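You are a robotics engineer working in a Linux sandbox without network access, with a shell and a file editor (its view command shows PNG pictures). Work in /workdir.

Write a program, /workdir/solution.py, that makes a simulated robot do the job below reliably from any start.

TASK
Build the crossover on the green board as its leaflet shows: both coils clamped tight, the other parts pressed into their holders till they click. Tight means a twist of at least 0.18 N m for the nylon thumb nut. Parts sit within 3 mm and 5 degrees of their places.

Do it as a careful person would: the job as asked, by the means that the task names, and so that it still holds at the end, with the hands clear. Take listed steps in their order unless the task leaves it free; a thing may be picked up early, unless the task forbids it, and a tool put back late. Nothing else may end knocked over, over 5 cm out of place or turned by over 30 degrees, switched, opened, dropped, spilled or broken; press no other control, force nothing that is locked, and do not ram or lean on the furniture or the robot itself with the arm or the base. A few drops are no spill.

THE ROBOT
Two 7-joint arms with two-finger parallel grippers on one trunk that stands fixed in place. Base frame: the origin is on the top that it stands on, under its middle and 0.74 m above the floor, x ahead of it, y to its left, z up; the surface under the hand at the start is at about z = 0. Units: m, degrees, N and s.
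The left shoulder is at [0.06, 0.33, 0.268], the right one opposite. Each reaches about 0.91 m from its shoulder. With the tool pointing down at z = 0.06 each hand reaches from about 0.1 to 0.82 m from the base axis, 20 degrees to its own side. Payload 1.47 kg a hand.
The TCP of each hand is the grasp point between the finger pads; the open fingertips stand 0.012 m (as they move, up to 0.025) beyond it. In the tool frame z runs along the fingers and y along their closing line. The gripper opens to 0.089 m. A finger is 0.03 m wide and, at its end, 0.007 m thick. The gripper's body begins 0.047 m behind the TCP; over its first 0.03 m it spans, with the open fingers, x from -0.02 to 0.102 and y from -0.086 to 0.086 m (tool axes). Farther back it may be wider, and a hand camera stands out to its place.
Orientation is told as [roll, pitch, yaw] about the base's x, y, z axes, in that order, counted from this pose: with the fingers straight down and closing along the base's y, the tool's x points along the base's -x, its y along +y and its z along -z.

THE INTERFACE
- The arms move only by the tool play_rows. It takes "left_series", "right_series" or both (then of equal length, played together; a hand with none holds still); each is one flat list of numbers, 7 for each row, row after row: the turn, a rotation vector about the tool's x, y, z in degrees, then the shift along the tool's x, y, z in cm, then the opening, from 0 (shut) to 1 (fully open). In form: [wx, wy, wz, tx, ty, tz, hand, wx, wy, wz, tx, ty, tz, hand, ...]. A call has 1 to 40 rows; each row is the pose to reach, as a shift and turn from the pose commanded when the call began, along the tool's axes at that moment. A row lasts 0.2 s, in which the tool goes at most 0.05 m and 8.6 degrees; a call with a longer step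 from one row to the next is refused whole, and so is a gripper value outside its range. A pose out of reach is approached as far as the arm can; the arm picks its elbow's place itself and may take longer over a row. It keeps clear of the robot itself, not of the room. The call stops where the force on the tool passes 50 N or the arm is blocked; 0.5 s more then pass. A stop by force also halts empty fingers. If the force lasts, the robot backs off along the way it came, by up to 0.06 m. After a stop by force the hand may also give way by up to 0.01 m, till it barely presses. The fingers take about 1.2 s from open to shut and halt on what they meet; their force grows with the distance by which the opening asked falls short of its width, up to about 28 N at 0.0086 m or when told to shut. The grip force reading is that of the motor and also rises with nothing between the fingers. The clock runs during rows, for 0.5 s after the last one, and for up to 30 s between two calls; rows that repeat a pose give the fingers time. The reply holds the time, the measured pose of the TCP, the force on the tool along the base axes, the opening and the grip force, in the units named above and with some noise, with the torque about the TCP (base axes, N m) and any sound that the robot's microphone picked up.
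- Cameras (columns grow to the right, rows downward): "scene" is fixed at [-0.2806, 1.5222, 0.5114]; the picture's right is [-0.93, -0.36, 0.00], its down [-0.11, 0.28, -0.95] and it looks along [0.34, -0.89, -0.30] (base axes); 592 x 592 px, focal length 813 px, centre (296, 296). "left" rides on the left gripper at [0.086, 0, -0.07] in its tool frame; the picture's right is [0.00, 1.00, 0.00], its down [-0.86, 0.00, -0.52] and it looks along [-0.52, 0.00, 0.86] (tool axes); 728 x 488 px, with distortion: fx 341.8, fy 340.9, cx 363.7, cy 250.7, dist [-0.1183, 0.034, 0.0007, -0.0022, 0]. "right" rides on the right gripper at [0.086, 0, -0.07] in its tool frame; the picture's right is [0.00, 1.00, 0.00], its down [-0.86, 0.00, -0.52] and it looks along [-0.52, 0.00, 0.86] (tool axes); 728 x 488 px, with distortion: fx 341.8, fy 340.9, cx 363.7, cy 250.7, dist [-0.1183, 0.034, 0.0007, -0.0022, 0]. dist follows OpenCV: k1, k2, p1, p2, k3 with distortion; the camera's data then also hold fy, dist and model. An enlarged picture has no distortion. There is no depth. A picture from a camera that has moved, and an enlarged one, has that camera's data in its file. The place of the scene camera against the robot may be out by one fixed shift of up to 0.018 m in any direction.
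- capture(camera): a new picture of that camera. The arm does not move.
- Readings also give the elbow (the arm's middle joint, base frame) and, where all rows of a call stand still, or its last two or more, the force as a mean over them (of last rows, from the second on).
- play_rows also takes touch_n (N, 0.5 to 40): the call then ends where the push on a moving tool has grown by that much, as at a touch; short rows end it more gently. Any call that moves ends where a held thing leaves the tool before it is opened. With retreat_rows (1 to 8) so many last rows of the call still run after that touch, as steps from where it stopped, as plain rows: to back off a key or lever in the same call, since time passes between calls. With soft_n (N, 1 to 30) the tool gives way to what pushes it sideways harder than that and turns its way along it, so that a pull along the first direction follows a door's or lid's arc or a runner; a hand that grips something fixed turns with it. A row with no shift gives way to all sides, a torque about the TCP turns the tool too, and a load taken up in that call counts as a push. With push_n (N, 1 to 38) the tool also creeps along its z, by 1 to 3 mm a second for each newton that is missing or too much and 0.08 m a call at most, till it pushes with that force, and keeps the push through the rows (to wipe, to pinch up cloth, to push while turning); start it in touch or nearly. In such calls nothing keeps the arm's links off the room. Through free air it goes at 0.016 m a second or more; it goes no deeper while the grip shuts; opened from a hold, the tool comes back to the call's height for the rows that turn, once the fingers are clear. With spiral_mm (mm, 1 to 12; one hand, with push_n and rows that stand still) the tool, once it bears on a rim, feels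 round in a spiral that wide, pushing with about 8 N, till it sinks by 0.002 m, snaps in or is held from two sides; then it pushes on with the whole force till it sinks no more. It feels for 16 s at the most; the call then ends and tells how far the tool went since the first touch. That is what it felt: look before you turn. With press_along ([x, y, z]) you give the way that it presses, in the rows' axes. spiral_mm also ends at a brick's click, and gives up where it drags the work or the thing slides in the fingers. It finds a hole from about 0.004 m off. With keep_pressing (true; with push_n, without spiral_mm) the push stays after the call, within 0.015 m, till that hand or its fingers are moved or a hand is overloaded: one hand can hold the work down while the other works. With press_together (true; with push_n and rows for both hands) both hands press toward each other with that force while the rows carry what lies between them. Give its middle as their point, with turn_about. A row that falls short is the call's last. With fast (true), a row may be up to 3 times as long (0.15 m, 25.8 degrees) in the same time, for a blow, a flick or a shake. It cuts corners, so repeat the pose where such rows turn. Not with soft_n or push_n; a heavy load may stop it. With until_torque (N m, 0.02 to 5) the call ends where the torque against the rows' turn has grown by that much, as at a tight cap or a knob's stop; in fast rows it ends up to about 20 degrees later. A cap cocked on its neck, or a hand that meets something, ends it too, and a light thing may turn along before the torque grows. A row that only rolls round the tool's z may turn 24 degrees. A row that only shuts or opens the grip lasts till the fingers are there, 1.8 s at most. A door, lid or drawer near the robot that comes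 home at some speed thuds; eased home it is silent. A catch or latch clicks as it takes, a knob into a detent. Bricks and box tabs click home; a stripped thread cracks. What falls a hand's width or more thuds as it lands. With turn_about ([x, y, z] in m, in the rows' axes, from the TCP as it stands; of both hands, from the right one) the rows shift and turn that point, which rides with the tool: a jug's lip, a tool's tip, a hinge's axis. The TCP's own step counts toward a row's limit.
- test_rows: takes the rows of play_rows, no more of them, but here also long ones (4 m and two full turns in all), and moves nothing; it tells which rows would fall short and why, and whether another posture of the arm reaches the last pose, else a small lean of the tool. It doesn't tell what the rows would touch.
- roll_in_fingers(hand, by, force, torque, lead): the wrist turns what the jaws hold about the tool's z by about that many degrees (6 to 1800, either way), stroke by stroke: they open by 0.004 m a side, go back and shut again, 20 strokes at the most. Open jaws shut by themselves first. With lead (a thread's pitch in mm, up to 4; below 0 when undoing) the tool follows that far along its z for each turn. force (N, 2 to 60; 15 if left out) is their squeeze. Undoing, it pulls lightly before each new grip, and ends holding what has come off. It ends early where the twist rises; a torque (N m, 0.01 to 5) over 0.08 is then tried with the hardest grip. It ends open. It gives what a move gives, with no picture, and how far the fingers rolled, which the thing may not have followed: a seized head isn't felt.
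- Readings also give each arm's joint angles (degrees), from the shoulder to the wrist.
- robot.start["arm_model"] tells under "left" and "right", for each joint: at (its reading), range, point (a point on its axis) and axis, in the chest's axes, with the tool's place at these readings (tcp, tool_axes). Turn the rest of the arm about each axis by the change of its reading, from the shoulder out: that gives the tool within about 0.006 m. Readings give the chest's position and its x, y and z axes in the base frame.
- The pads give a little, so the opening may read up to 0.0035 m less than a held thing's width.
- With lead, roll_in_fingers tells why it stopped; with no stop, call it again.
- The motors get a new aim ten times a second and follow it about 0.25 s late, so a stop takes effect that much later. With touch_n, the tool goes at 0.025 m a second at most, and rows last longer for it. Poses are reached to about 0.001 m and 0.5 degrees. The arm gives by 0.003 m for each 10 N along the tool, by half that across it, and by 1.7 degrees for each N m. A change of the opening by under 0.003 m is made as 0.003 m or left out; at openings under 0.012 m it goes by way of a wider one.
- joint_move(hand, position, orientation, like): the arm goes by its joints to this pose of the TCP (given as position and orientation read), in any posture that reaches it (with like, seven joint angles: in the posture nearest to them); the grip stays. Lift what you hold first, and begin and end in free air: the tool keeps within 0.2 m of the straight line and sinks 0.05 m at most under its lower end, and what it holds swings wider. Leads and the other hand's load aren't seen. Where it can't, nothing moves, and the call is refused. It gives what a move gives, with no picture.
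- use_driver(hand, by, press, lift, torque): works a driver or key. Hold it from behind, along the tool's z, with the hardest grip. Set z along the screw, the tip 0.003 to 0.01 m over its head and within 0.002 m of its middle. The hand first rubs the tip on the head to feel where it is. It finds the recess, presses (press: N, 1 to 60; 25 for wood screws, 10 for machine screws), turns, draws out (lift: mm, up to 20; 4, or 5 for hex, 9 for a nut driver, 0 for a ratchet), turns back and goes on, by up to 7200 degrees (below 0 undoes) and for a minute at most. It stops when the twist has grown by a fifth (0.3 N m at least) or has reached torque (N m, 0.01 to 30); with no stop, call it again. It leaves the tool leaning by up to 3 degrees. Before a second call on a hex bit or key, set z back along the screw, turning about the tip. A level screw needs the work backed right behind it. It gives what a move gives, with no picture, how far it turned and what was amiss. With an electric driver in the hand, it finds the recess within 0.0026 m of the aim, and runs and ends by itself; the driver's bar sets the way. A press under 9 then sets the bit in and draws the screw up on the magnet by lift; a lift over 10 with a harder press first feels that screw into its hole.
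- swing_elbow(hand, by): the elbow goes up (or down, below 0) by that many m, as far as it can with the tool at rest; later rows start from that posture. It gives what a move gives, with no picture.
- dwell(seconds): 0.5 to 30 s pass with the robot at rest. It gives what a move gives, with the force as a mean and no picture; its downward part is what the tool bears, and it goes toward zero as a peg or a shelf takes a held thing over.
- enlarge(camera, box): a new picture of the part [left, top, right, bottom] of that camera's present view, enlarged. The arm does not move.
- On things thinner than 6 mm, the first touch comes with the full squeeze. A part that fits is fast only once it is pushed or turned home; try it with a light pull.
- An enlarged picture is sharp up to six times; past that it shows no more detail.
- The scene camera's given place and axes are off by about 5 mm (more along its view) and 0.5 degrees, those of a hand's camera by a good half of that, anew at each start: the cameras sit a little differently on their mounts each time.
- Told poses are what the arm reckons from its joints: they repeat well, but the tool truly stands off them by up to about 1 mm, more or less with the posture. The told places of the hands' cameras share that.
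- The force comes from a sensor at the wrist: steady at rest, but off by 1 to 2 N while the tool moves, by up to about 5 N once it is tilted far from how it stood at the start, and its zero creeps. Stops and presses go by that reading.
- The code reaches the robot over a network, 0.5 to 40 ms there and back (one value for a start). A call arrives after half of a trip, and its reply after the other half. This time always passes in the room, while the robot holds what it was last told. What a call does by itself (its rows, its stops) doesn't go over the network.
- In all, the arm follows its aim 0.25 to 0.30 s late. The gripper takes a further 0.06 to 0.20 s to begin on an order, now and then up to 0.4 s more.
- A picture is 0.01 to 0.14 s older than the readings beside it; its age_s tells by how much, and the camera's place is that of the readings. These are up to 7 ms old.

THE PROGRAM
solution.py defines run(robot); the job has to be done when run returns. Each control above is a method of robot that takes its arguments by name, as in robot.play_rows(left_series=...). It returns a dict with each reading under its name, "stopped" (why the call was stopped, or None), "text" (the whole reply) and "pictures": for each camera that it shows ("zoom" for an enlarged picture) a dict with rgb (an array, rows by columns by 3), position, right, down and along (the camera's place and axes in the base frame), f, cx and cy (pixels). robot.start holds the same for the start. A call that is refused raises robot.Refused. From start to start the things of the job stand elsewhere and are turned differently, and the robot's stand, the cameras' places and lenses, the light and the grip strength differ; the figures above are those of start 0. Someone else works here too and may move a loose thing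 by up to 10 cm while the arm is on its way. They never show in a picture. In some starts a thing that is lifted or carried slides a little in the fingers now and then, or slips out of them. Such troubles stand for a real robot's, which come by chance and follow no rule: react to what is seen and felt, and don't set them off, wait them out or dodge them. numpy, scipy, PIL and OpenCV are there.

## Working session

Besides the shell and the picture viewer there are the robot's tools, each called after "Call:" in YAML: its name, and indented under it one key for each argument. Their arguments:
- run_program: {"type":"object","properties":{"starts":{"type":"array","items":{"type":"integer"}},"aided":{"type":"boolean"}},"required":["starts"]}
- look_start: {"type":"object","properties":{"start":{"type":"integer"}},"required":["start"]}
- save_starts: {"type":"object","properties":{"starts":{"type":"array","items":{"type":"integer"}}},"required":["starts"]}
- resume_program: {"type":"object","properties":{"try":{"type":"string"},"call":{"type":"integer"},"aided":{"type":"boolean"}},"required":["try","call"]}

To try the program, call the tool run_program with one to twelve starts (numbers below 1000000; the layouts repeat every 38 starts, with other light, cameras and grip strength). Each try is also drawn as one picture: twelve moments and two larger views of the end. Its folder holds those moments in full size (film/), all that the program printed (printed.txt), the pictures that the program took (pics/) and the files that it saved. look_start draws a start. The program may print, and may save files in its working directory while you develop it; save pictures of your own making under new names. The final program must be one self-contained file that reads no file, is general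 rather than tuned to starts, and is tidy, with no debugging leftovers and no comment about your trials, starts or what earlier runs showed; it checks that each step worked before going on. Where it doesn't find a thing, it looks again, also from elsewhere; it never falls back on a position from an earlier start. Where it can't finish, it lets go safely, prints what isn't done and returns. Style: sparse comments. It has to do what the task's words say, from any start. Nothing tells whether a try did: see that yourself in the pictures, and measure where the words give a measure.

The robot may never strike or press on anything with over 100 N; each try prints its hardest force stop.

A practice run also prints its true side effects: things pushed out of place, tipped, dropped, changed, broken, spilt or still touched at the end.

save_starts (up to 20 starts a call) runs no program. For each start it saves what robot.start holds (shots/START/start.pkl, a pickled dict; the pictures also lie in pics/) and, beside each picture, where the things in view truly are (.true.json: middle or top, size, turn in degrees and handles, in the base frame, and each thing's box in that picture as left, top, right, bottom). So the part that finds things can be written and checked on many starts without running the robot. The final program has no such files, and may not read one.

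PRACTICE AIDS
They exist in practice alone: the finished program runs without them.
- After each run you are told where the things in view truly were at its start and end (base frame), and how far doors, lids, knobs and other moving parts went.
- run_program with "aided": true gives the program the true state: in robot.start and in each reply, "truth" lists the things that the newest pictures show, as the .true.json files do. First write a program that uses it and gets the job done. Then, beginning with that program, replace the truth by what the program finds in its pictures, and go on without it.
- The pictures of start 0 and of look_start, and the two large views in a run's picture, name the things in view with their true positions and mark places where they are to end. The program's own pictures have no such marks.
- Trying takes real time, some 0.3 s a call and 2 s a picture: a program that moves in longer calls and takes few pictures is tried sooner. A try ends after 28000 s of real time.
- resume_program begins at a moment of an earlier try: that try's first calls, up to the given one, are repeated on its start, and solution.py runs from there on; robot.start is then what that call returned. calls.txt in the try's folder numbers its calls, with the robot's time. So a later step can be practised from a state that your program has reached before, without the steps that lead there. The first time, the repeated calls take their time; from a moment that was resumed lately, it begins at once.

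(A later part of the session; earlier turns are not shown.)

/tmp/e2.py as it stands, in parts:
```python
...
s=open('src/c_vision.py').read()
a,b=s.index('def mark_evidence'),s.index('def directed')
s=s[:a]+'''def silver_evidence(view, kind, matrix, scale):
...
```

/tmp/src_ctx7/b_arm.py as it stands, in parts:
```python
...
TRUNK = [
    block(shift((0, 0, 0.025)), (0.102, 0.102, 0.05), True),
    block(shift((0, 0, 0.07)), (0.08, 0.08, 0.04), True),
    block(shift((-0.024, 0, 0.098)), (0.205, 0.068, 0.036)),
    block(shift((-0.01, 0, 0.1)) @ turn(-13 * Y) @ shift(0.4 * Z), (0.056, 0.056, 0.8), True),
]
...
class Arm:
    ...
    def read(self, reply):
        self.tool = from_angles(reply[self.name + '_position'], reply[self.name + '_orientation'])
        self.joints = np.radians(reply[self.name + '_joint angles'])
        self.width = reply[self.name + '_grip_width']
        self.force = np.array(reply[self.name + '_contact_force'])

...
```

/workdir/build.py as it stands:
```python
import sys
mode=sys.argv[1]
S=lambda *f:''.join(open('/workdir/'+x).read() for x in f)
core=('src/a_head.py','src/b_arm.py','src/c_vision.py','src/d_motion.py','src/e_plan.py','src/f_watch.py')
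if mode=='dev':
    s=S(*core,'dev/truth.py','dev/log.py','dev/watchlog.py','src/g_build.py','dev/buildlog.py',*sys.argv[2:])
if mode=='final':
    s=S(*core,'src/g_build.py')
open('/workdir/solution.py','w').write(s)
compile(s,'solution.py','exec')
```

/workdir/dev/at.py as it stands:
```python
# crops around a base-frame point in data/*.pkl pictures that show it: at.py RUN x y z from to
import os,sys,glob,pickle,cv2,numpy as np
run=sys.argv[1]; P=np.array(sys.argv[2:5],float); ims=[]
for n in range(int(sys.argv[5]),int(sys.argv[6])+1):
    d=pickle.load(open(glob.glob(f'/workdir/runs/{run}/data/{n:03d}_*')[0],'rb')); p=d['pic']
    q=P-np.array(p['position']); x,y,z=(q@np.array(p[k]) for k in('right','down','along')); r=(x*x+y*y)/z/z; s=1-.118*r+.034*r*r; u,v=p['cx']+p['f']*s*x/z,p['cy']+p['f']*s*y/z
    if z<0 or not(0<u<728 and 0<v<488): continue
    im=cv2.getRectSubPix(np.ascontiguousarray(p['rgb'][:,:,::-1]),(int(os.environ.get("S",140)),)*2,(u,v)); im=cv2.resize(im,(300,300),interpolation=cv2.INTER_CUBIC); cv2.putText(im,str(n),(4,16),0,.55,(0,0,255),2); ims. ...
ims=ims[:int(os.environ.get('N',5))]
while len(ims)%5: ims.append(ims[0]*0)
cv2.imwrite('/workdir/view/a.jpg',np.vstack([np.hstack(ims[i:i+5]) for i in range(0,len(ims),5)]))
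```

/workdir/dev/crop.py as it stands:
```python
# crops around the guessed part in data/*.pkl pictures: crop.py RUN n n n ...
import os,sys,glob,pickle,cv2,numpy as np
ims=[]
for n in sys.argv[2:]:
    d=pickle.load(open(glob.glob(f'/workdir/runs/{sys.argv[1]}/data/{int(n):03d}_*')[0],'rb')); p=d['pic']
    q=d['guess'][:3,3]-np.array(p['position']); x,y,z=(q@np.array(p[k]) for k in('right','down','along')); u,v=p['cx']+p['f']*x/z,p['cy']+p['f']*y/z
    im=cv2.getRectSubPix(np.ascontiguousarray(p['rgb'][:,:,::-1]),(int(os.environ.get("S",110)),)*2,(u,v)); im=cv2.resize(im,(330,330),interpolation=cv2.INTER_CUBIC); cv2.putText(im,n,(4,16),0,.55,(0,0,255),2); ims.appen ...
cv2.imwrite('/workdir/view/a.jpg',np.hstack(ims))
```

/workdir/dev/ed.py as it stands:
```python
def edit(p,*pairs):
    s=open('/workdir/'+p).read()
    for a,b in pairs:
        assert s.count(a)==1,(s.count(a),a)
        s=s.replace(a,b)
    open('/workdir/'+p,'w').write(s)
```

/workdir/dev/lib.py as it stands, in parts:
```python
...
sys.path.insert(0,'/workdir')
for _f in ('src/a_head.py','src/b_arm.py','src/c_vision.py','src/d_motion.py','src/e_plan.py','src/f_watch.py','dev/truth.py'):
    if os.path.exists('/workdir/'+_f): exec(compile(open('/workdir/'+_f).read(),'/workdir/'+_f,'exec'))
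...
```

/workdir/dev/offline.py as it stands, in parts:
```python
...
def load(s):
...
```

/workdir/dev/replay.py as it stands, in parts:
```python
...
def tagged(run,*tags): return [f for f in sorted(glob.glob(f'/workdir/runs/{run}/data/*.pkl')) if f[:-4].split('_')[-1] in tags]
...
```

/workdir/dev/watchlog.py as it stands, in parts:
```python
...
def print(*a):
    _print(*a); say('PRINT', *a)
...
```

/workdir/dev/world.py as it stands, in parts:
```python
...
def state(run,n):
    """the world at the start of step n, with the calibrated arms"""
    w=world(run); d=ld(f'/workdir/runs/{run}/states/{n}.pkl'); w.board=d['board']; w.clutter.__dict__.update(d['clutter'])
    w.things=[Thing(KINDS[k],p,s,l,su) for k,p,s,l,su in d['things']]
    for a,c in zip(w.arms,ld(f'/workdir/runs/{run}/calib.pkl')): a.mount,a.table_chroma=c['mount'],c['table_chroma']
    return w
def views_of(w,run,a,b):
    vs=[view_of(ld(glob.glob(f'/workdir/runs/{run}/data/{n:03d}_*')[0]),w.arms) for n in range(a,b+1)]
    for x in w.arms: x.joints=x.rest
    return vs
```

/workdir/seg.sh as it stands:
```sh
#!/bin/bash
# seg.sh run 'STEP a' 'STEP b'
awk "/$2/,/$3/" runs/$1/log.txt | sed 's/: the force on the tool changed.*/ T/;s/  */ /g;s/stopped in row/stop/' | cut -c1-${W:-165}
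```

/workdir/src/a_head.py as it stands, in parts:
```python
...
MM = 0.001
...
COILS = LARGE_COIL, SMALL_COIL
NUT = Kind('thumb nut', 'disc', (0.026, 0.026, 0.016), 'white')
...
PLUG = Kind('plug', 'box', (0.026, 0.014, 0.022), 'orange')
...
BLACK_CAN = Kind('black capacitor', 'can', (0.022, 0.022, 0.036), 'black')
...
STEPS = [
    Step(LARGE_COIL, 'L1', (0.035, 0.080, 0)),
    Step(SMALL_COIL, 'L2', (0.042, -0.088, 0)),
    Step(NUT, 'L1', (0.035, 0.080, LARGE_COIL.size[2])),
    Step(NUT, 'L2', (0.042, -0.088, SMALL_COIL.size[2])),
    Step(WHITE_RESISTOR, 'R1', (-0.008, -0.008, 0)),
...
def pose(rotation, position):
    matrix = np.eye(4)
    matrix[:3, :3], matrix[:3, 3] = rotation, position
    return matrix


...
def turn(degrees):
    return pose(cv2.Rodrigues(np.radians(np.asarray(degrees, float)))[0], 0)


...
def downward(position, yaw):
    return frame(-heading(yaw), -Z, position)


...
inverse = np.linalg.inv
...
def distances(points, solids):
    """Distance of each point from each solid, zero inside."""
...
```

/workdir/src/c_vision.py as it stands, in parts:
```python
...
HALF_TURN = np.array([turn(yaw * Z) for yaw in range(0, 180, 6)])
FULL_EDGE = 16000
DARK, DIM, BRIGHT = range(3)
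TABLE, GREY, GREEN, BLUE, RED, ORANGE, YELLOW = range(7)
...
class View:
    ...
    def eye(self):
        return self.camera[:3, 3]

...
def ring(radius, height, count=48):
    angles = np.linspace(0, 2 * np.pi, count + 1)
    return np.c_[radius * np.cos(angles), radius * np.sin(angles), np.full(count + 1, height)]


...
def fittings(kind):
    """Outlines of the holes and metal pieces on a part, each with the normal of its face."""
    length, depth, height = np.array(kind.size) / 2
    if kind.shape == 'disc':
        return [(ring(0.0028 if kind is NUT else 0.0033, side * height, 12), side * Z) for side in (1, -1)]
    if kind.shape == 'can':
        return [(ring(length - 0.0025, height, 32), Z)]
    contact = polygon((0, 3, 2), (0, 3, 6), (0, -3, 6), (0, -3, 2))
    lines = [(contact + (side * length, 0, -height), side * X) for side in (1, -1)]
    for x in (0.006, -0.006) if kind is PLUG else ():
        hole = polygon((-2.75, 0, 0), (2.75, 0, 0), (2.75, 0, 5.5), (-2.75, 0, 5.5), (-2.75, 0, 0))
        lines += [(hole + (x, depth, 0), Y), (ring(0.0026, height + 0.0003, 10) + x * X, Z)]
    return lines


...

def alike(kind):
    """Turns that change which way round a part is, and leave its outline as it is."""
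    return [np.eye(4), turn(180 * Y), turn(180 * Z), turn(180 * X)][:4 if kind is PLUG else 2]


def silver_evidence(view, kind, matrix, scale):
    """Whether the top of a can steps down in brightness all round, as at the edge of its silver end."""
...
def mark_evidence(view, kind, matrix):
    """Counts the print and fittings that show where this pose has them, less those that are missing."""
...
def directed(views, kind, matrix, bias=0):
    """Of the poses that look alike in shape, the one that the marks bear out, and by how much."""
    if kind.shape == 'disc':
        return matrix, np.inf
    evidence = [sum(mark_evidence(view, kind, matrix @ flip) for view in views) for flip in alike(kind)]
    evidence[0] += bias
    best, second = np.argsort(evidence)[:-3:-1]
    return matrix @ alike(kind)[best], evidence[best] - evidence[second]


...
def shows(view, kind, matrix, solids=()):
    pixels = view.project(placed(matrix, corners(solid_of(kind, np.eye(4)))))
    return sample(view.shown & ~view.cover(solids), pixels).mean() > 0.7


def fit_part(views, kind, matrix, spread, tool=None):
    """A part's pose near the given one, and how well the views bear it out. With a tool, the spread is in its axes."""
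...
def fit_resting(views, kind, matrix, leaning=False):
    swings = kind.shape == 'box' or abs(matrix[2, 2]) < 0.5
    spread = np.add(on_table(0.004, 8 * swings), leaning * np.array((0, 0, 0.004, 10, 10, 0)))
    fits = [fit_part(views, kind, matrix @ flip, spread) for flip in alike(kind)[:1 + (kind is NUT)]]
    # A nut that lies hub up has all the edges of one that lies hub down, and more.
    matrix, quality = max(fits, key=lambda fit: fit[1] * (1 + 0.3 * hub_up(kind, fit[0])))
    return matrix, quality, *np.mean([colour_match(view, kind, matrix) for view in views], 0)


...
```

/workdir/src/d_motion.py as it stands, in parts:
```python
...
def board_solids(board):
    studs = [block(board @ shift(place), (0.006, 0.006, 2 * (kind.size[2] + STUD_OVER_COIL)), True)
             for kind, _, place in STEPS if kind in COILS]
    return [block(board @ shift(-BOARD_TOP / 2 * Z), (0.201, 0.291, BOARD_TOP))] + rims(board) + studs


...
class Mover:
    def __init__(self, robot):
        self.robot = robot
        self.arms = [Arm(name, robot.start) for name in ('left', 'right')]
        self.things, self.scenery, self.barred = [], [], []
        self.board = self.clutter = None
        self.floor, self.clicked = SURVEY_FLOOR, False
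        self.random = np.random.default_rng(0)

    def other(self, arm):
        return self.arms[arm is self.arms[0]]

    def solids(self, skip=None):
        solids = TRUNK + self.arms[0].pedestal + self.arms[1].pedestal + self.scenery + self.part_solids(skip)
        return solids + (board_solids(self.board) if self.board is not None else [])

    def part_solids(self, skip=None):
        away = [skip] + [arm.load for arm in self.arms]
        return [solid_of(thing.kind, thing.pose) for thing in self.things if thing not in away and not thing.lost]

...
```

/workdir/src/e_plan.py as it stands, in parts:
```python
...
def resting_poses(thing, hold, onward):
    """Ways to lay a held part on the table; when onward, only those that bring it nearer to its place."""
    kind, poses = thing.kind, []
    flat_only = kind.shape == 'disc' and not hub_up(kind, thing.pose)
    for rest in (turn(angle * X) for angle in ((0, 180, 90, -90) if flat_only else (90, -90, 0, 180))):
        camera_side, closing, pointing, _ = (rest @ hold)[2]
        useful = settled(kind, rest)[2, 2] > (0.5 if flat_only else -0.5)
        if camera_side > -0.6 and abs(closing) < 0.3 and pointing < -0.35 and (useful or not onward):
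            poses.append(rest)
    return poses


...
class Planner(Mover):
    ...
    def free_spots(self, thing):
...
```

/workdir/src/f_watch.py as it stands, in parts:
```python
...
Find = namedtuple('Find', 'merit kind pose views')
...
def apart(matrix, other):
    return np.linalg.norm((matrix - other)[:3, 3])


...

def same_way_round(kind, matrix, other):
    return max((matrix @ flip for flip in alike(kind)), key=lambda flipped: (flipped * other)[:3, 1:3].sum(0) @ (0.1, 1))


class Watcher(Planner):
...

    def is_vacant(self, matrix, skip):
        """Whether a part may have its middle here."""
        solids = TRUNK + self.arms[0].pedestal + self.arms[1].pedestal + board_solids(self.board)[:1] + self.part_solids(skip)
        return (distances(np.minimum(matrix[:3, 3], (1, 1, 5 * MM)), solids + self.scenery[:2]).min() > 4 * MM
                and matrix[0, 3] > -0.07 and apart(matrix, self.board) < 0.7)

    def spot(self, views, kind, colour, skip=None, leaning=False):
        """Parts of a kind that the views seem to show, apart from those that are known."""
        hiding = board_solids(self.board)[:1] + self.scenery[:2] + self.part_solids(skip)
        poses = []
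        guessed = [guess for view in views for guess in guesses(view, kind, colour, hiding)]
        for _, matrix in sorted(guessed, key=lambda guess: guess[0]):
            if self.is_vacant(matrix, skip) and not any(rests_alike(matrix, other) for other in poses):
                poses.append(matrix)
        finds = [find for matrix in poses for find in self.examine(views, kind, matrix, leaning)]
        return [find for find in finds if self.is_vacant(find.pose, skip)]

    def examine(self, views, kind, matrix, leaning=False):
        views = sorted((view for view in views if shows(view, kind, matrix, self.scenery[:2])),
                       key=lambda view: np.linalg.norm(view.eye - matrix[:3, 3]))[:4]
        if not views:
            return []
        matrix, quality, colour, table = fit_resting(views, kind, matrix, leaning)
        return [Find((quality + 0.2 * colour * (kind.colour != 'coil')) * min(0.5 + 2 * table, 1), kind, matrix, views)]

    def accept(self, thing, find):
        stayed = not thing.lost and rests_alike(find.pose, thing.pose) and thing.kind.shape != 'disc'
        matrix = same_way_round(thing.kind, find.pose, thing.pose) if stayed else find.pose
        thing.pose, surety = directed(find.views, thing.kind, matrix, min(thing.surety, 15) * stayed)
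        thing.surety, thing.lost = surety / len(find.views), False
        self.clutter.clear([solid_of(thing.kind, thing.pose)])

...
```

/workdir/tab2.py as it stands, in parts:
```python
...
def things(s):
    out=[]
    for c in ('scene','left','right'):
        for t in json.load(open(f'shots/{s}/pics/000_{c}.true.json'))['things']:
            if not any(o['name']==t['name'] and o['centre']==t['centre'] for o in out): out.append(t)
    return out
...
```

View /workdir/view/a.jpg

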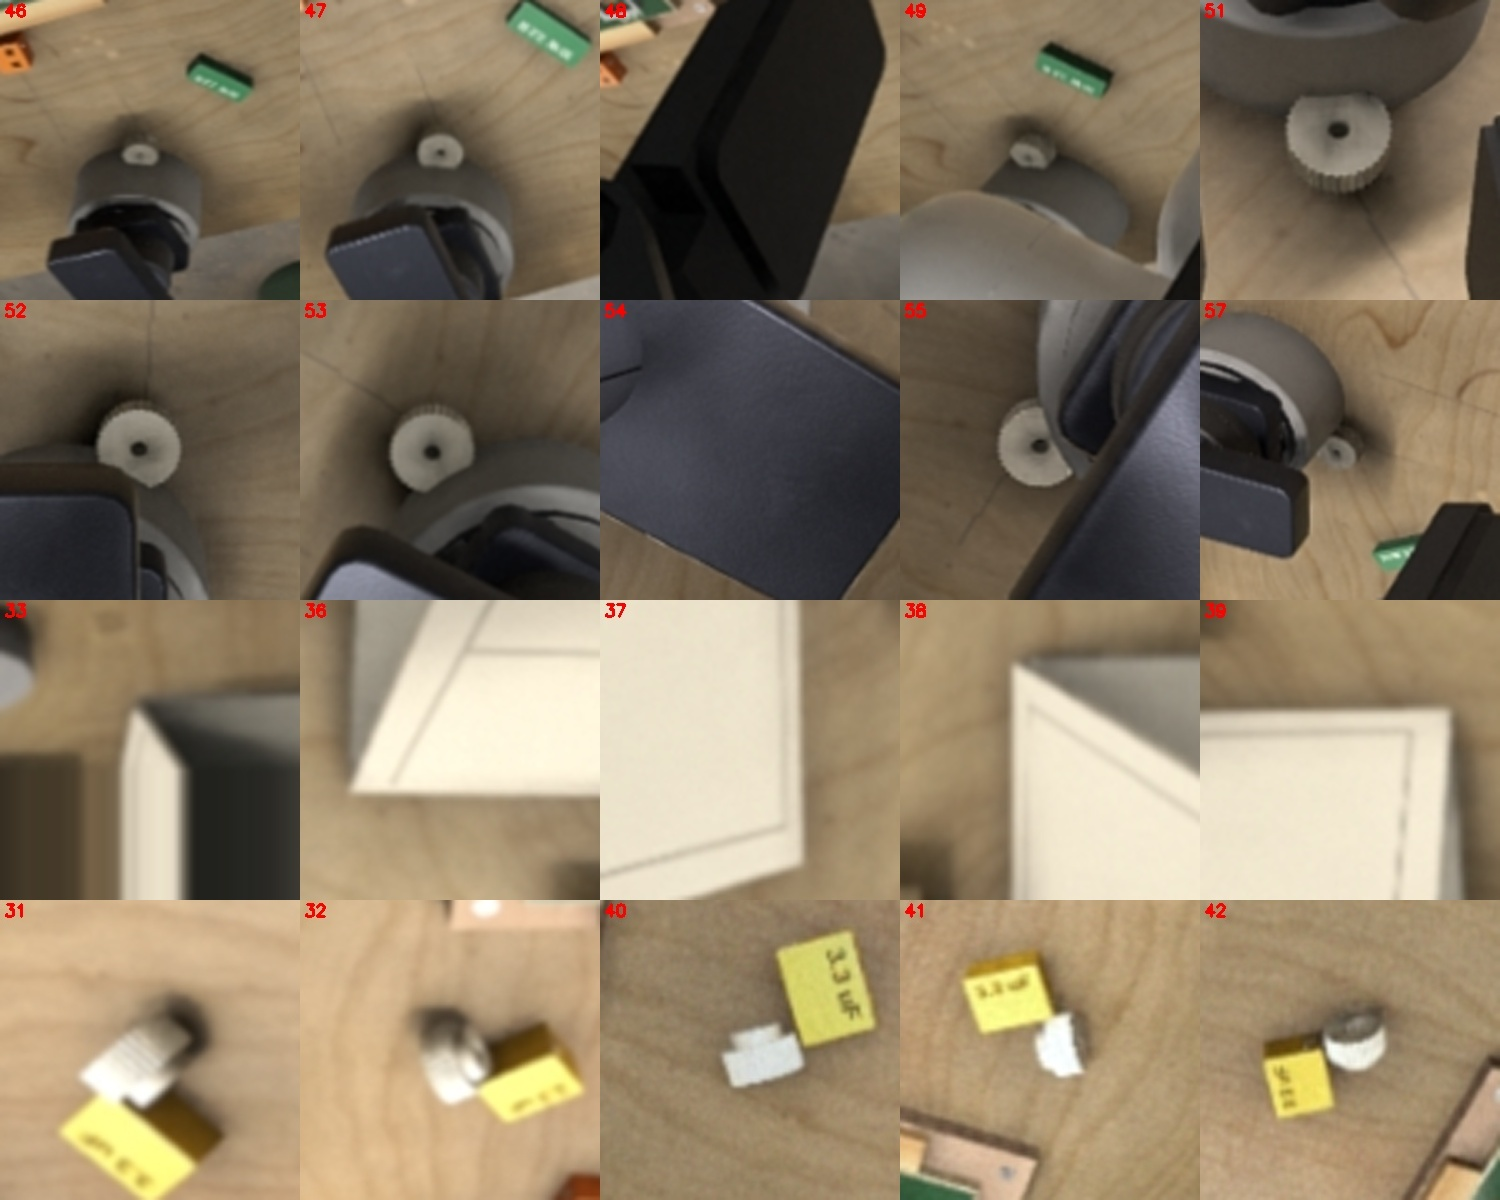

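```bash
cd /workdir && python3 - <<'E'
from dev.ed import edit
edit('src/f_watch.py',
("""        solids = TRUNK + self.arms[0].pedestal + self.arms[1].pedestal + board_solids(self.board)[:1] + self.part_solids(skip)
        return (distances(np.minimum(matrix[:3, 3], (1, 1, 5 * MM)), solids + self.scenery[:2]).min() > 4 * MM
                and matrix[0, 3] > -0.07 and apart(matrix, self.board) < 0.7)
""","""        solids = self.body + self.standing(skip)
        return (distances(np.minimum(matrix[:3, 3], (1, 1, 5 * MM)), solids).min() > 4 * MM
                and matrix[0, 3] > -0.12 and apart(matrix, self.board) < 1)
"""),
("""    def is_vacant(self""","""    def standing(self, skip):
        return board_solids(self.board)[:1] + self.scenery[:2] + self.part_solids(skip)

    def is_vacant(self"""),
("""        hiding = board_solids(self.board)[:1] + self.scenery[:2] + self.part_solids(skip)
        poses = []
""","""        hiding, poses = self.standing(skip), []
"""),
("""        views = sorted((view for view in views if shows(view, kind, matrix, self.scenery[:2])),
                       key=lambda view: np.linalg.norm(view.eye - matrix[:3, 3]))[:4]
""","""        views = sorted((view for view in views if shows(view, kind, matrix, self.scenery[:2])),
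                       key=lambda view: apart(view.camera, matrix))[:4]
"""),
("""        return [Find((quality + 0.2 * colour * (kind.colour != 'coil')) * min(0.5 + 2 * table, 1), kind, matrix, views)]
""","""        merit = (quality + 0.2 * colour * (kind not in COILS)) * min(0.5 + 2 * table, 1)
        glimpsed, astray = len(views) == 1 and apart(views[0].camera, matrix) > 0.3, apart(matrix, self.board) > 0.7
        return [Find(merit - 0.07 * glimpsed - 0.13 * astray, kind, matrix, views)]
"""))
edit('src/d_motion.py',
("""        self.things, self.scenery, self.barred = [], [], []
""","""        self.body = TRUNK + self.arms[0].pedestal + self.arms[1].pedestal
        self.things, self.scenery, self.barred = [], [], []
"""),
("solids = TRUNK + self.arms[0].pedestal + self.arms[1].pedestal + self.scenery + self.part_solids(skip)","solids = self.body + self.scenery + self.part_solids(skip)"))
edit('src/e_plan.py',
("""            poses.append(rest)
    return poses
""","""            poses.append(rest)
    return poses if onward else poses + [pose((downward(0, 0) @ inverse(hold))[:3, :3], 0)]
"""))
E
grep -n "def laying" -A8 src/e_plan.py; cat > /tmp/n5.py <<'E'
exec(open('/tmp/n3.py').read().split("if __name__")[0])
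w=state('035_start130',11); t=w.things[11] ; t=[t for t in w.things if t.kind is BLACK_CAN][0]; t.lost=True
import glob
fs=[int(os.path.basename(f)[:3]) for f in tagged('035_start130','search')][-18:]
V=views_of(w,'035_start130',fs[0],fs[-1]); t0=time.process_time()
for k in {s.kind for s in STEPS}:
    for col in (k.colour,'any'):
        print(k.name,col,[('%.2f'%f.merit,(f.pose[:2,3]*1000).round().tolist()) for f in w.spot(V,k,col) if f.merit>.27])
print(time.process_time()-t0)
E
python3 /tmp/n5.py
```

```text
186:    def laying(self, arm, thing, hold, seaters):
187-        """A way to lay a held part on the table; given seaters, so that it can be taken on from there."""
188-        kind, width = thing.kind, grip_width(thing.kind, hold)
189-        for spot, rest in product(self.free_spots(thing), resting_poses(thing, hold, seaters)):
190-            tool = shift((reach_along(kind, rest, Z) + fall(kind, rest, hold)) * Z) @ rest @ hold
191-            turns = [shift(spot) @ turn(yaw * Z) for yaw in range(0, 360, 30)]
192-            ways = self.ways(arm, [turned @ tool for turned in turns], width + PLAY, skip=thing)
193-            pairs = [(way, turned @ settled(kind, rest)) for way, turned in zip(ways, turns) if way]
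194-            if kind.shape == 'disc':
small coil coil []
small coil any []
thumb nut white []
thumb nut any []
green resistor green []
green resistor any [('0.33', [266.0, -420.0])]
large coil coil [('0.31', [383.0, -386.0]), ('0.27', [467.0, -444.0])]
large coil any [('0.31', [383.0, -386.0]), ('0.27', [467.0, -444.0])]
black capacitor black [('0.28', [376.0, -376.0])]
black capacitor any [('0.29', [-89.0, 509.0])]
white resistor white []
white resistor any [('0.28', [225.0, -399.0]), ('0.28', [224.0, -414.0])]
red capacitor red []
red capacitor any []
yellow capacitor yellow []
yellow capacitor any [('0.31', [265.0, -422.0]), ('0.30', [265.0, -424.0])]
blue capacitor blue []
blue capacitor any []
plug orange []
plug any []
62.900606325000005
```

```bash
cd /workdir && python3 - <<'E'
from dev.ed import edit
edit('src/e_plan.py',("for spot, rest in product(self.free_spots(thing), resting_poses(thing, hold, seaters)):","for rest, spot in product(resting_poses(thing, hold, seaters), self.free_spots(thing)):"))
E
ls runs/035_start130/data | tail -19 | head -1; S=160 python3 dev/at.py 035_start130 .426 .749 .011 $(ls runs/035_start130/data | tail -18 | head -1 | cut -c1-3 | sed 's/^0*//') $(ls runs/035_start130/data | tail -1 | cut -c1-3| sed 's/^0*//')
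```

```text
115_sight.pkl
```

View /workdir/view/a.jpg

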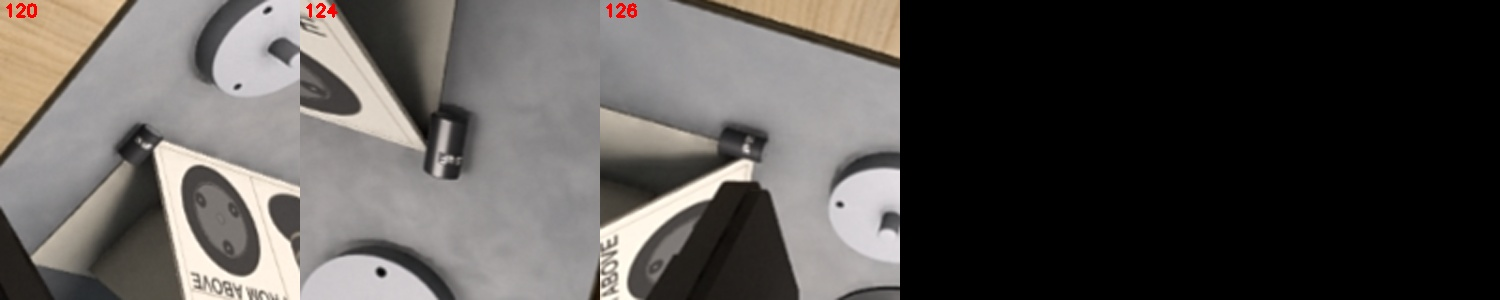

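```bash
cd /workdir && python3 - <<'E'
from dev.ed import edit
edit('src/f_watch.py',("apart(matrix, self.board) < 1)","apart(matrix, self.board) < 0.7)"),
("""        glimpsed, astray = len(views) == 1 and apart(views[0].camera, matrix) > 0.3, apart(matrix, self.board) > 0.7
        return [Find(merit - 0.07 * glimpsed - 0.13 * astray, kind, matrix, views)]
""","""        glimpsed = len(views) == 1 and apart(views[0].camera, matrix) > 0.3
        return [Find(merit - 0.07 * glimpsed, kind, matrix, views)]
"""))
E
F='STEP|PRINT|DROPPED|FOUND|accept|GAVE|inhand|offer|pic|snap'; for s in 130 134 152; do W=250 ./seg.sh 035_start$s 'STEP OUT' 'STEP C3' | grep -E "$F" | sed "s/'centre.*'yaw'/yaw/"; done; ls runs/035_start130/film
```

```text
STEP OUT plug cpu 100
 pic 89 sight
 accept plug merit 0.99 sure 20 err [ 0.4 -0.8 0. ] dz0 dy0 tilt 90/90 
 DROPPED
PRINT OUT: the plug slipped out of the left hand
 pic 90 search
 accept plug merit 0.90 sure 8 err [ 0.5 -0.2 0. ] dz180 dy0 tilt 90/90 MOVED 91
 FOUND [151.5 39.8 7. ] err [ 0.5 -0.2 0. ] dz180 dy0 tilt 90/90 {'name': 'terminal plug', yaw: 30.0, 'tilt': 90, 'foot_top_z': [0.0, 0.014]}
 pic 91 sight
 accept plug merit 1.01 sure 24 err [ 0.1 -0.1 0. ] dz179 dy0 tilt 90/90 
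 pic 92 offer
 pic 93 offer
 offer plug err [-0.4 0.3 0.6] dz0 dy180 tilt 0/0 sure 28
 pic 94 seat
 inhand plug err [ 0.2 -0.6 -0.9] dz0 dy180 tilt 0/0 board [-0. 1.2]
 907.7 play_ r {'push_n': 26, 'spiral_mm': 4} [243.8 -68.2 58.2] F [-0.2 -0.3 1.9] w13.9 g28 the right tool went since the first touch: [-0.0003, -0.0007, -0.005] | heard: snap | stop 3 (right hand): it sank and bears again, or is held from two sides
STEP C3 red capacitor cpu 105
STEP OUT plug cpu 62
 pic 59 sight
 accept plug merit 1.01 sure 21 err [-0.2 -0.8 0. ] dz0 dy0 tilt 90/90 
 DROPPED
PRINT OUT: the plug slipped out of the right hand
 pic 60 search
 accept plug merit 0.72 sure 0 err [0. 0.3 0. ] dz81 dy90 tilt 90/90 MOVED 80
 FOUND [ 5. -197.7 13. ] err [0. 0.3 0. ] dz81 dy90 tilt 90/90 {'name': 'terminal plug', yaw: 174.0, 'tilt': 90, 'foot_top_z': [0.0, 0.026]}
 pic 61 sight
 accept plug merit 0.93 sure 0 err [ 0.2 -0. 0. ] dz81 dy90 tilt 90/90 
 pic 62 held
 inhand plug err [-0.7 0.1 -1. ] dz32 dy90 tilt 90/90 board [0. 0.]
 pic 63 sight
 accept plug merit 0.91 sure 0 err [ 0.7 -0.7 0. ] dz0 dy179 tilt 0/0 
 pic 64 seat
 inhand plug err [-1.4 0.3 0.9] dz0 dy180 tilt 0/0 board [-0.1 0.8]
 959.9 play_ l {'push_n': 26} [244.8 -18.7 55.6] F [-3.4 5.6 27.2] w14.0 g28 heard: snap
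STEP C3 red capacitor cpu 71
STEP OUT plug cpu 56
 pic 58 sight
 accept plug merit 1.07 sure 17 err [-0.2 -0.5 0. ] dz0 dy0 tilt 90/90 
 DROPPED
PRINT OUT: the plug slipped out of the left hand
 pic 59 search
 pic 60 search
 accept plug merit 0.76 sure 0 err [ 1.2 1. -0. ] dz0 dy179 tilt 0/0 MOVED 248
 FOUND [449.2 648. 11. ] err [ 1.2 1. -0. ] dz0 dy179 tilt 0/0 {'name': 'terminal plug', yaw: 44.0, 'tilt': 0, 'foot_top_z': [0.0, 0.022]}
 pic 61 sight
 accept plug merit 0.93 sure 0 err [-0.1 -0.3 -0. ] dz0 dy179 tilt 0/0 
 pic 62 seat
 inhand plug err [-0.3 -0.2 0.2] dz0 dy180 tilt 0/0 board [0.1 0.1]
 904.9 play_ l {'push_n': 12} [193.7 132.5 54.7] F [ 1.3 -1.9 -1.4] w14.0 g28 heard: snap
STEP C3 red capacitor cpu 59
00_0s.png
01_29s.png
02_70s.png
03_112s.png
04_158s.png
05_199s.png
06_409s.png
07_513s.png
08_718s.png
09_889s.png
10_1159s.png
11_1278s.png
```

```bash
cd /workdir && S=130 python3 dev/crop.py 035_start130 89 91 92 93 94; cp view/a.jpg /tmp/a1.jpg; S=130 python3 dev/crop.py 035_start134 59 61 62 63 64;  cp view/a.jpg /tmp/a2.jpg; S=130 python3 dev/crop.py 035_start152 58 61 62 61 62; python3 -c "
import cv2,numpy as np
cv2.imwrite('view/a.jpg',np.vstack([cv2.imread('/tmp/a1.jpg'),cv2.imread('/tmp/a2.jpg'),cv2.imread('view/a.jpg')]))"
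```

```text
(no output)
```

View /workdir/view/a.jpg

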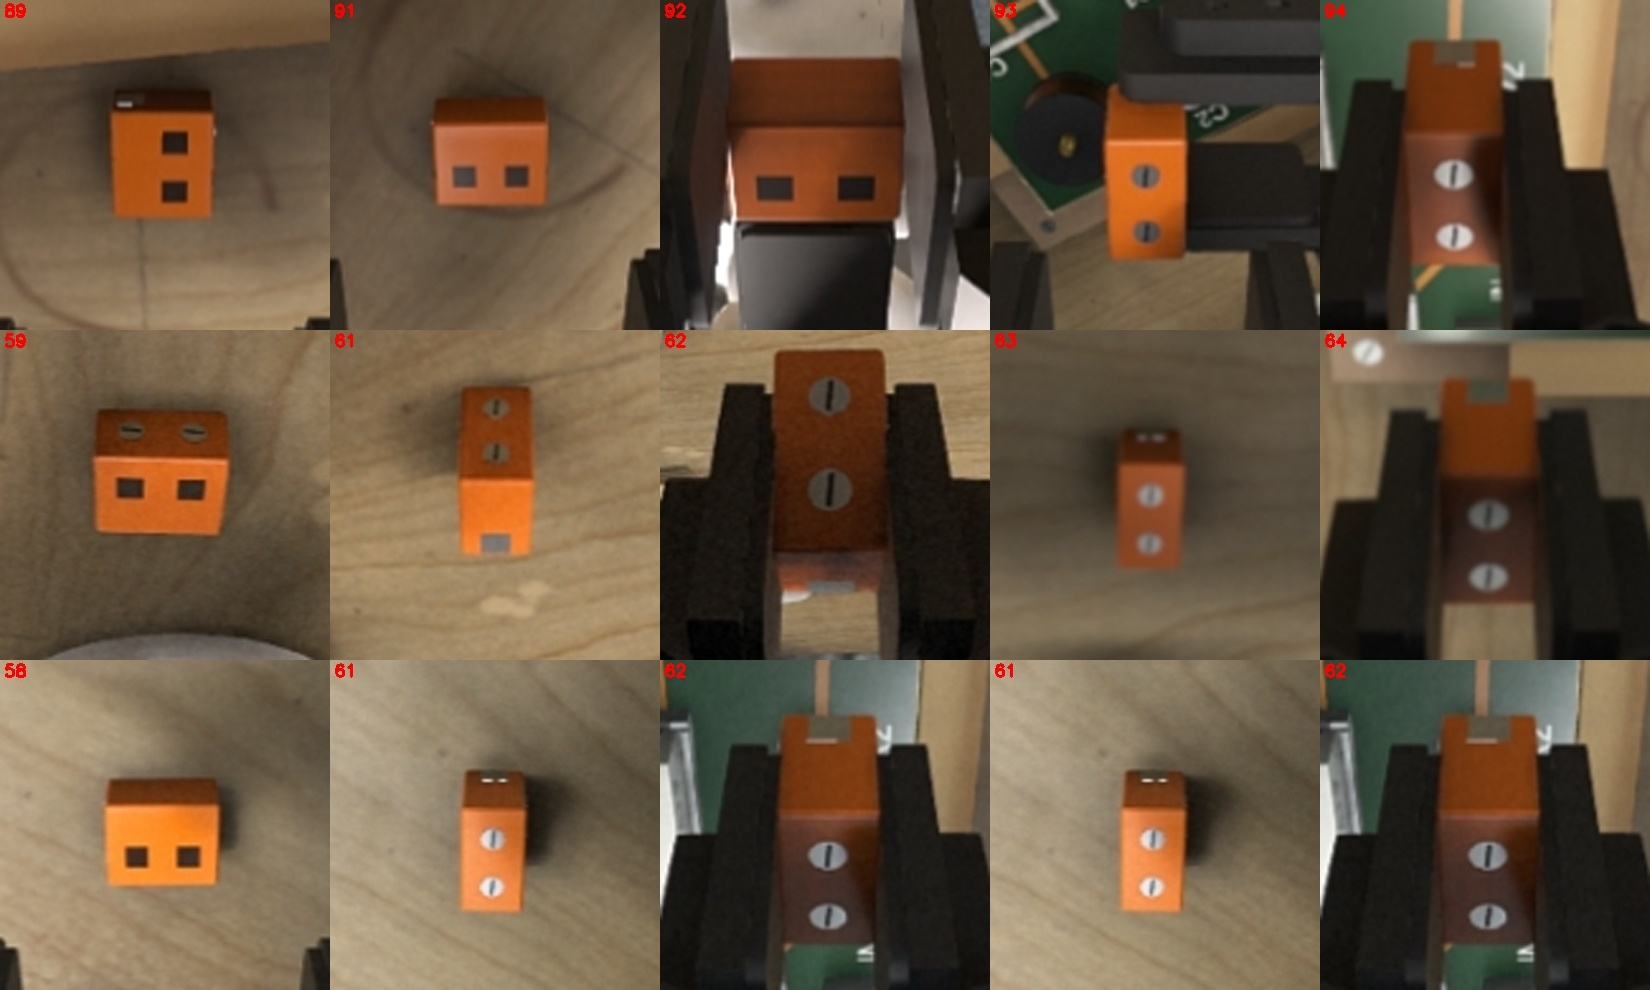

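```bash
cd /workdir && cat > /tmp/p1.py <<'E'
import glob,pickle,cv2,numpy as np,os
rows=[]
for run,plugs in (('035_start130',((.236,.108),(.244,-.068))),('035_start152',((.186,.308),(.193,.132)))):
  fs=sorted(glob.glob(f'/workdir/runs/{run}/data/*.pkl'))
  for P in plugs:
    P=np.array((*P,.035)); c=[]
    for f in fs[60:]:
        d=pickle.load(open(f,'rb')); p=d['pic']
        t=[t for t in d['truth'] or [] if t['name']=='terminal plug' and np.linalg.norm(t['centre']-P)<.008]
        if not t: continue
        q=P-np.array(p['position']); x,y,z=(q@np.array(p[k]) for k in('right','down','along')); r=(x*x+y*y)/z/z; s=1-.118*r+.034*r*r; u,v=p['cx']+p['f']*s*x/z,p['cy']+p['f']*s*y/z
        if z<0 or not(20<u<708 and 20<v<468): continue
        S=int(20/z); im=cv2.resize(cv2.getRectSubPix(np.ascontiguousarray(p['rgb'][:,:,::-1]),(S,S),(u,v)),(250,250),interpolation=cv2.INTER_CUBIC)
        k=-q[0]/np.linalg.norm(q); cv2.putText(im,'%s eye x%+.2f yaw%d'%(os.path.basename(f)[:3],k,t[0]['yaw']),(4,16),0,.55,(0,0,255),2); c.append((k/z,im))
    c.sort(key=lambda a:a[0]); rows.append(np.hstack([a[1] for a in c[:3]+c[-3:]]))
cv2.imwrite('/workdir/view/a.jpg',np.vstack(rows))
E
python3 /tmp/p1.py
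```

```text
(no output)
```

View /workdir/view/a.jpg

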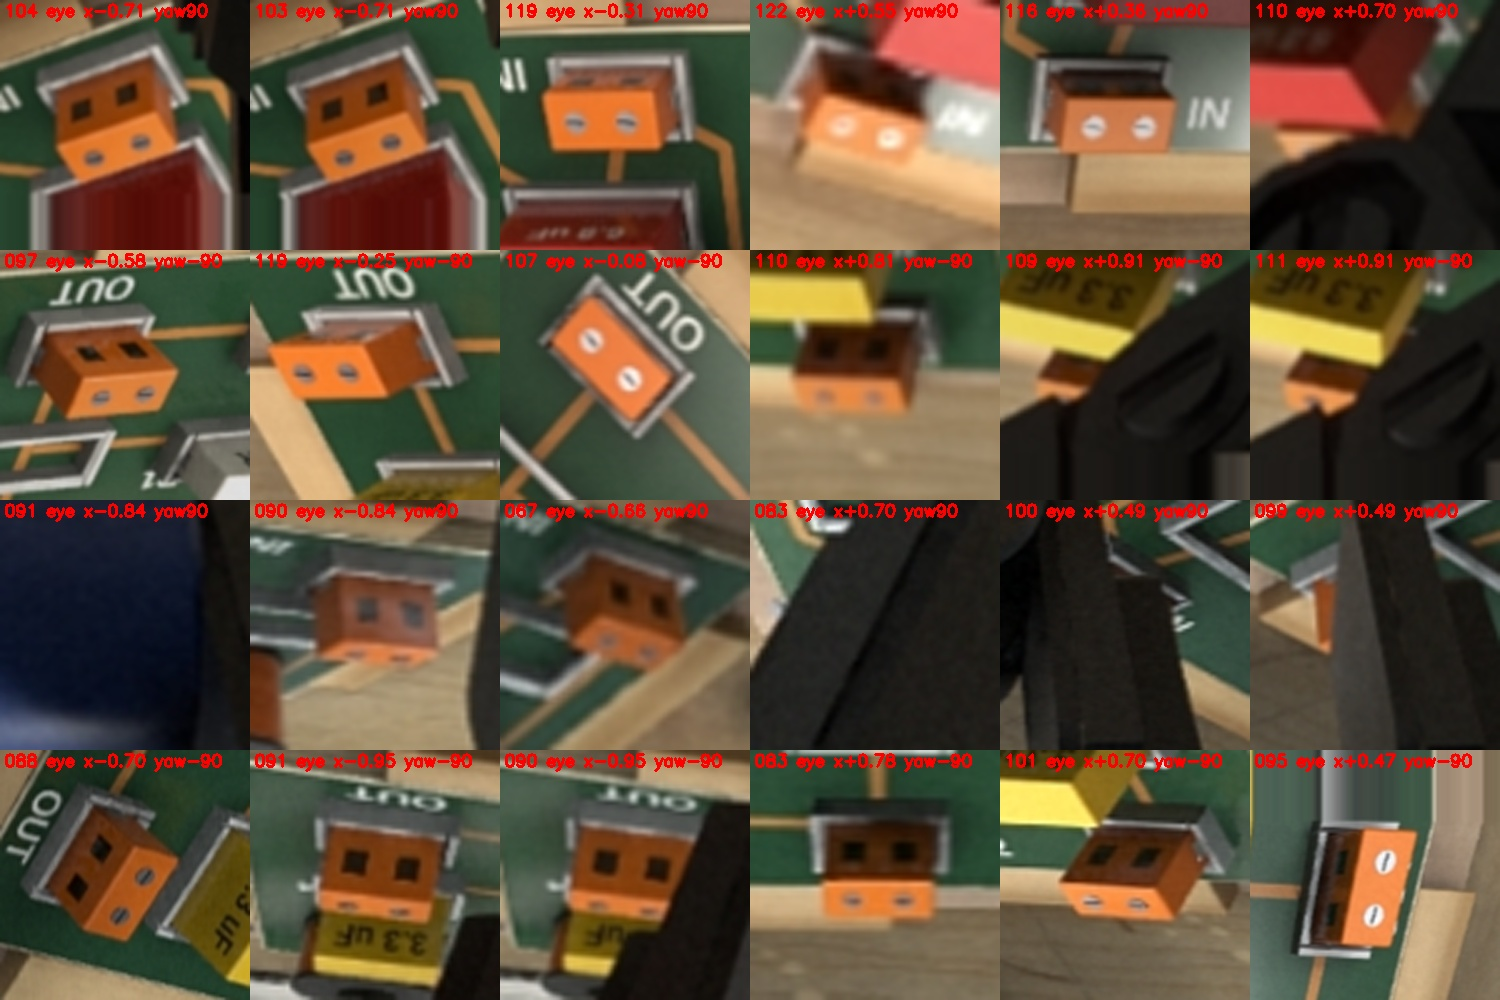

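```bash
cd /workdir && python3 - <<'E'
from dev.ed import edit
edit('src/c_vision.py',
("""        lines += [(hole + (x, depth, 0), Y), (ring(0.0026, height + 0.0003, 10) + x * X, Z)]
""","""        lines += [(hole + (x, side * depth, 0), side * Y) for side in (1, -1)]
        lines.append((ring(0.0026, height + 0.0003, 10) + x * X, Z))
"""),
("""def alike(kind):
    \"\"\"Turns that change which way round a part is, and leave its outline as it is.\"\"\"
    return [np.eye(4), turn(180 * Y), turn(180 * Z), turn(180 * X)][:4 if kind is PLUG else 2]


""",""),
("""    evidence = [sum(mark_evidence(view, kind, matrix @ flip) for view in views) for flip in alike(kind)]
    evidence[0] += bias
    best, second = np.argsort(evidence)[:-3:-1]
    return matrix @ alike(kind)[best], evidence[best] - evidence[second]
""","""    lead = bias + sum(mark_evidence(view, kind, matrix) - mark_evidence(view, kind, matrix @ FLIP) for view in views)
    return matrix if lead >= 0 else matrix @ FLIP, abs(lead)
"""),
("""    \"\"\"Of the poses that look alike in shape, the one that the marks bear out, and by how much.\"\"\"""","""    \"\"\"A pose or its flip, whichever the marks bear out, and by how much.\"\"\""""),
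("""    fits = [fit_part(views, kind, matrix @ flip, spread) for flip in alike(kind)[:1 + (kind is NUT)]]
""","""    fits = [fit_part(views, kind, guess, spread) for guess in ((matrix, matrix @ FLIP) if kind is NUT else (matrix,))]
"""),
("FULL_EDGE = 16000\n","FLIP = turn(180 * Y)\nFULL_EDGE = 16000\n"))
edit('src/f_watch.py',
("""def same_way_round(kind, matrix, other):
    return max((matrix @ flip for flip in alike(kind)), key=lambda flipped: (flipped * other)[:3, 1:3].sum(0) @ (0.1, 1))
""","""def same_way_round(matrix, other):
    return matrix if matrix[:3, 2] @ other[:3, 2] > 0 else matrix @ FLIP
"""),
("same_way_round(thing.kind, find.pose, thing.pose)","same_way_round(find.pose, thing.pose)"))
E
python3 build.py final; awk 'length>120{print FILENAME":"FNR": "$0}' src/*.py; grep -n "alike(" src/*.py dev/*log.py | grep -v "nearest_alike\|rests_alike"
```

```text
src/b_arm.py:133:                  shoulder + 0.5 * upper - 0.01 * outer[:, 1], shoulder + 0.75 * upper, elbow, elbow + 0.07 * outer[:, 3],
src/c_vision.py:144:         return (np.max([red, green, blue], 0) > 0.18) | (np.hypot(red - green, blue - green) > 0.16) | (self.shades == DARK)
src/c_vision.py:244:         edges = np.vstack([edges] + [pieces(line) for line, normal in fittings(kind) if unit(local - line[0]) @ normal > 0.2])
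src/c_vision.py:295:     mouths = [block(solid.pose @ shift(solid.half * Z), solid.half * (2, 2, 0), solid.round > 0) for solid in rims(board, -0.003)]
src/c_vision.py:334:             total += sample(view.edges[level], moved / 2 ** level).reshape(len(tries), -1) @ facing.ravel() * 1.6 ** level
src/c_vision.py:341:     return [shift(row[:3]) @ turn(row[3:]) for row in offsets.reshape(-1, 6)], agreement(best[None], np.zeros((size, size)))[0]
src/c_vision.py:381:     (move,), quality = align([(view, in_sight(view, board_edges(board, view.eye), solids), [board]) for view in views], spread, 0)
src/c_vision.py:435:     return [shift(reach_along(kind, rest, Z) * Z) @ rest for rest in (turn(90 * X), np.eye(4), turn(90 * Y))[:2 + (kind.shape == 'box')]]
src/c_vision.py:470:             errors = extent - (view.project(shape @ poses[:, :3, :3].transpose(0, 2, 1) + poses[:, None, :3, 3]) @ COMPASS.T).max(1)
src/c_vision.py:515:     """A held part's pose; it is taken to have turned, or to have moved along the line of sight, only on good evidence."""
src/d_motion.py:122:         vias = np.vstack([arm.rest, arm.follow(lifted, ends)[0], vias + self.random.normal(0, 0.5, vias.shape) * astray])
src/e_plan.py:124:             rated.append((skew / 12 + abs(tilt) / 25 + abs(offset) * 120, loose_grasp(thing, square + yaw, tilt, offset)))
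src/e_plan.py:158:             ways = [(self.seating(arm, hold, step), hold) for arm in self.arms for hold in top_holds(step.kind, self.lean)]
src/e_plan.py:254:         offers = self.ways(giver, [part @ giver.hold for part in parts], giver.width + PLAY, 0.09, straight=True, least=least)
src/f_watch.py:30:         ways = [(way.cost + 0.15 * rank, way) for arm in arms for rank, way in enumerate(self.ways(arm, goals, OPEN, 0)) if way]
src/f_watch.py:43:             [downward((x, y * arm.side, SURVEY_HEIGHT), (yaw + swing + more) * arm.side) for more in (0, 15, -15)], [arm])]
src/f_watch.py:76:         return self.look_from([downward(self.board[:3, 3] + inward * offset + 0.16 * Z, yaw) for offset in offsets], [arm])
src/g_build.py:103:         holds = [fresh for fresh in taker_holds(thing.kind, giver.hold, self.lean) if np.allclose(fresh[:3, :3], hold[:3, :3])]
```

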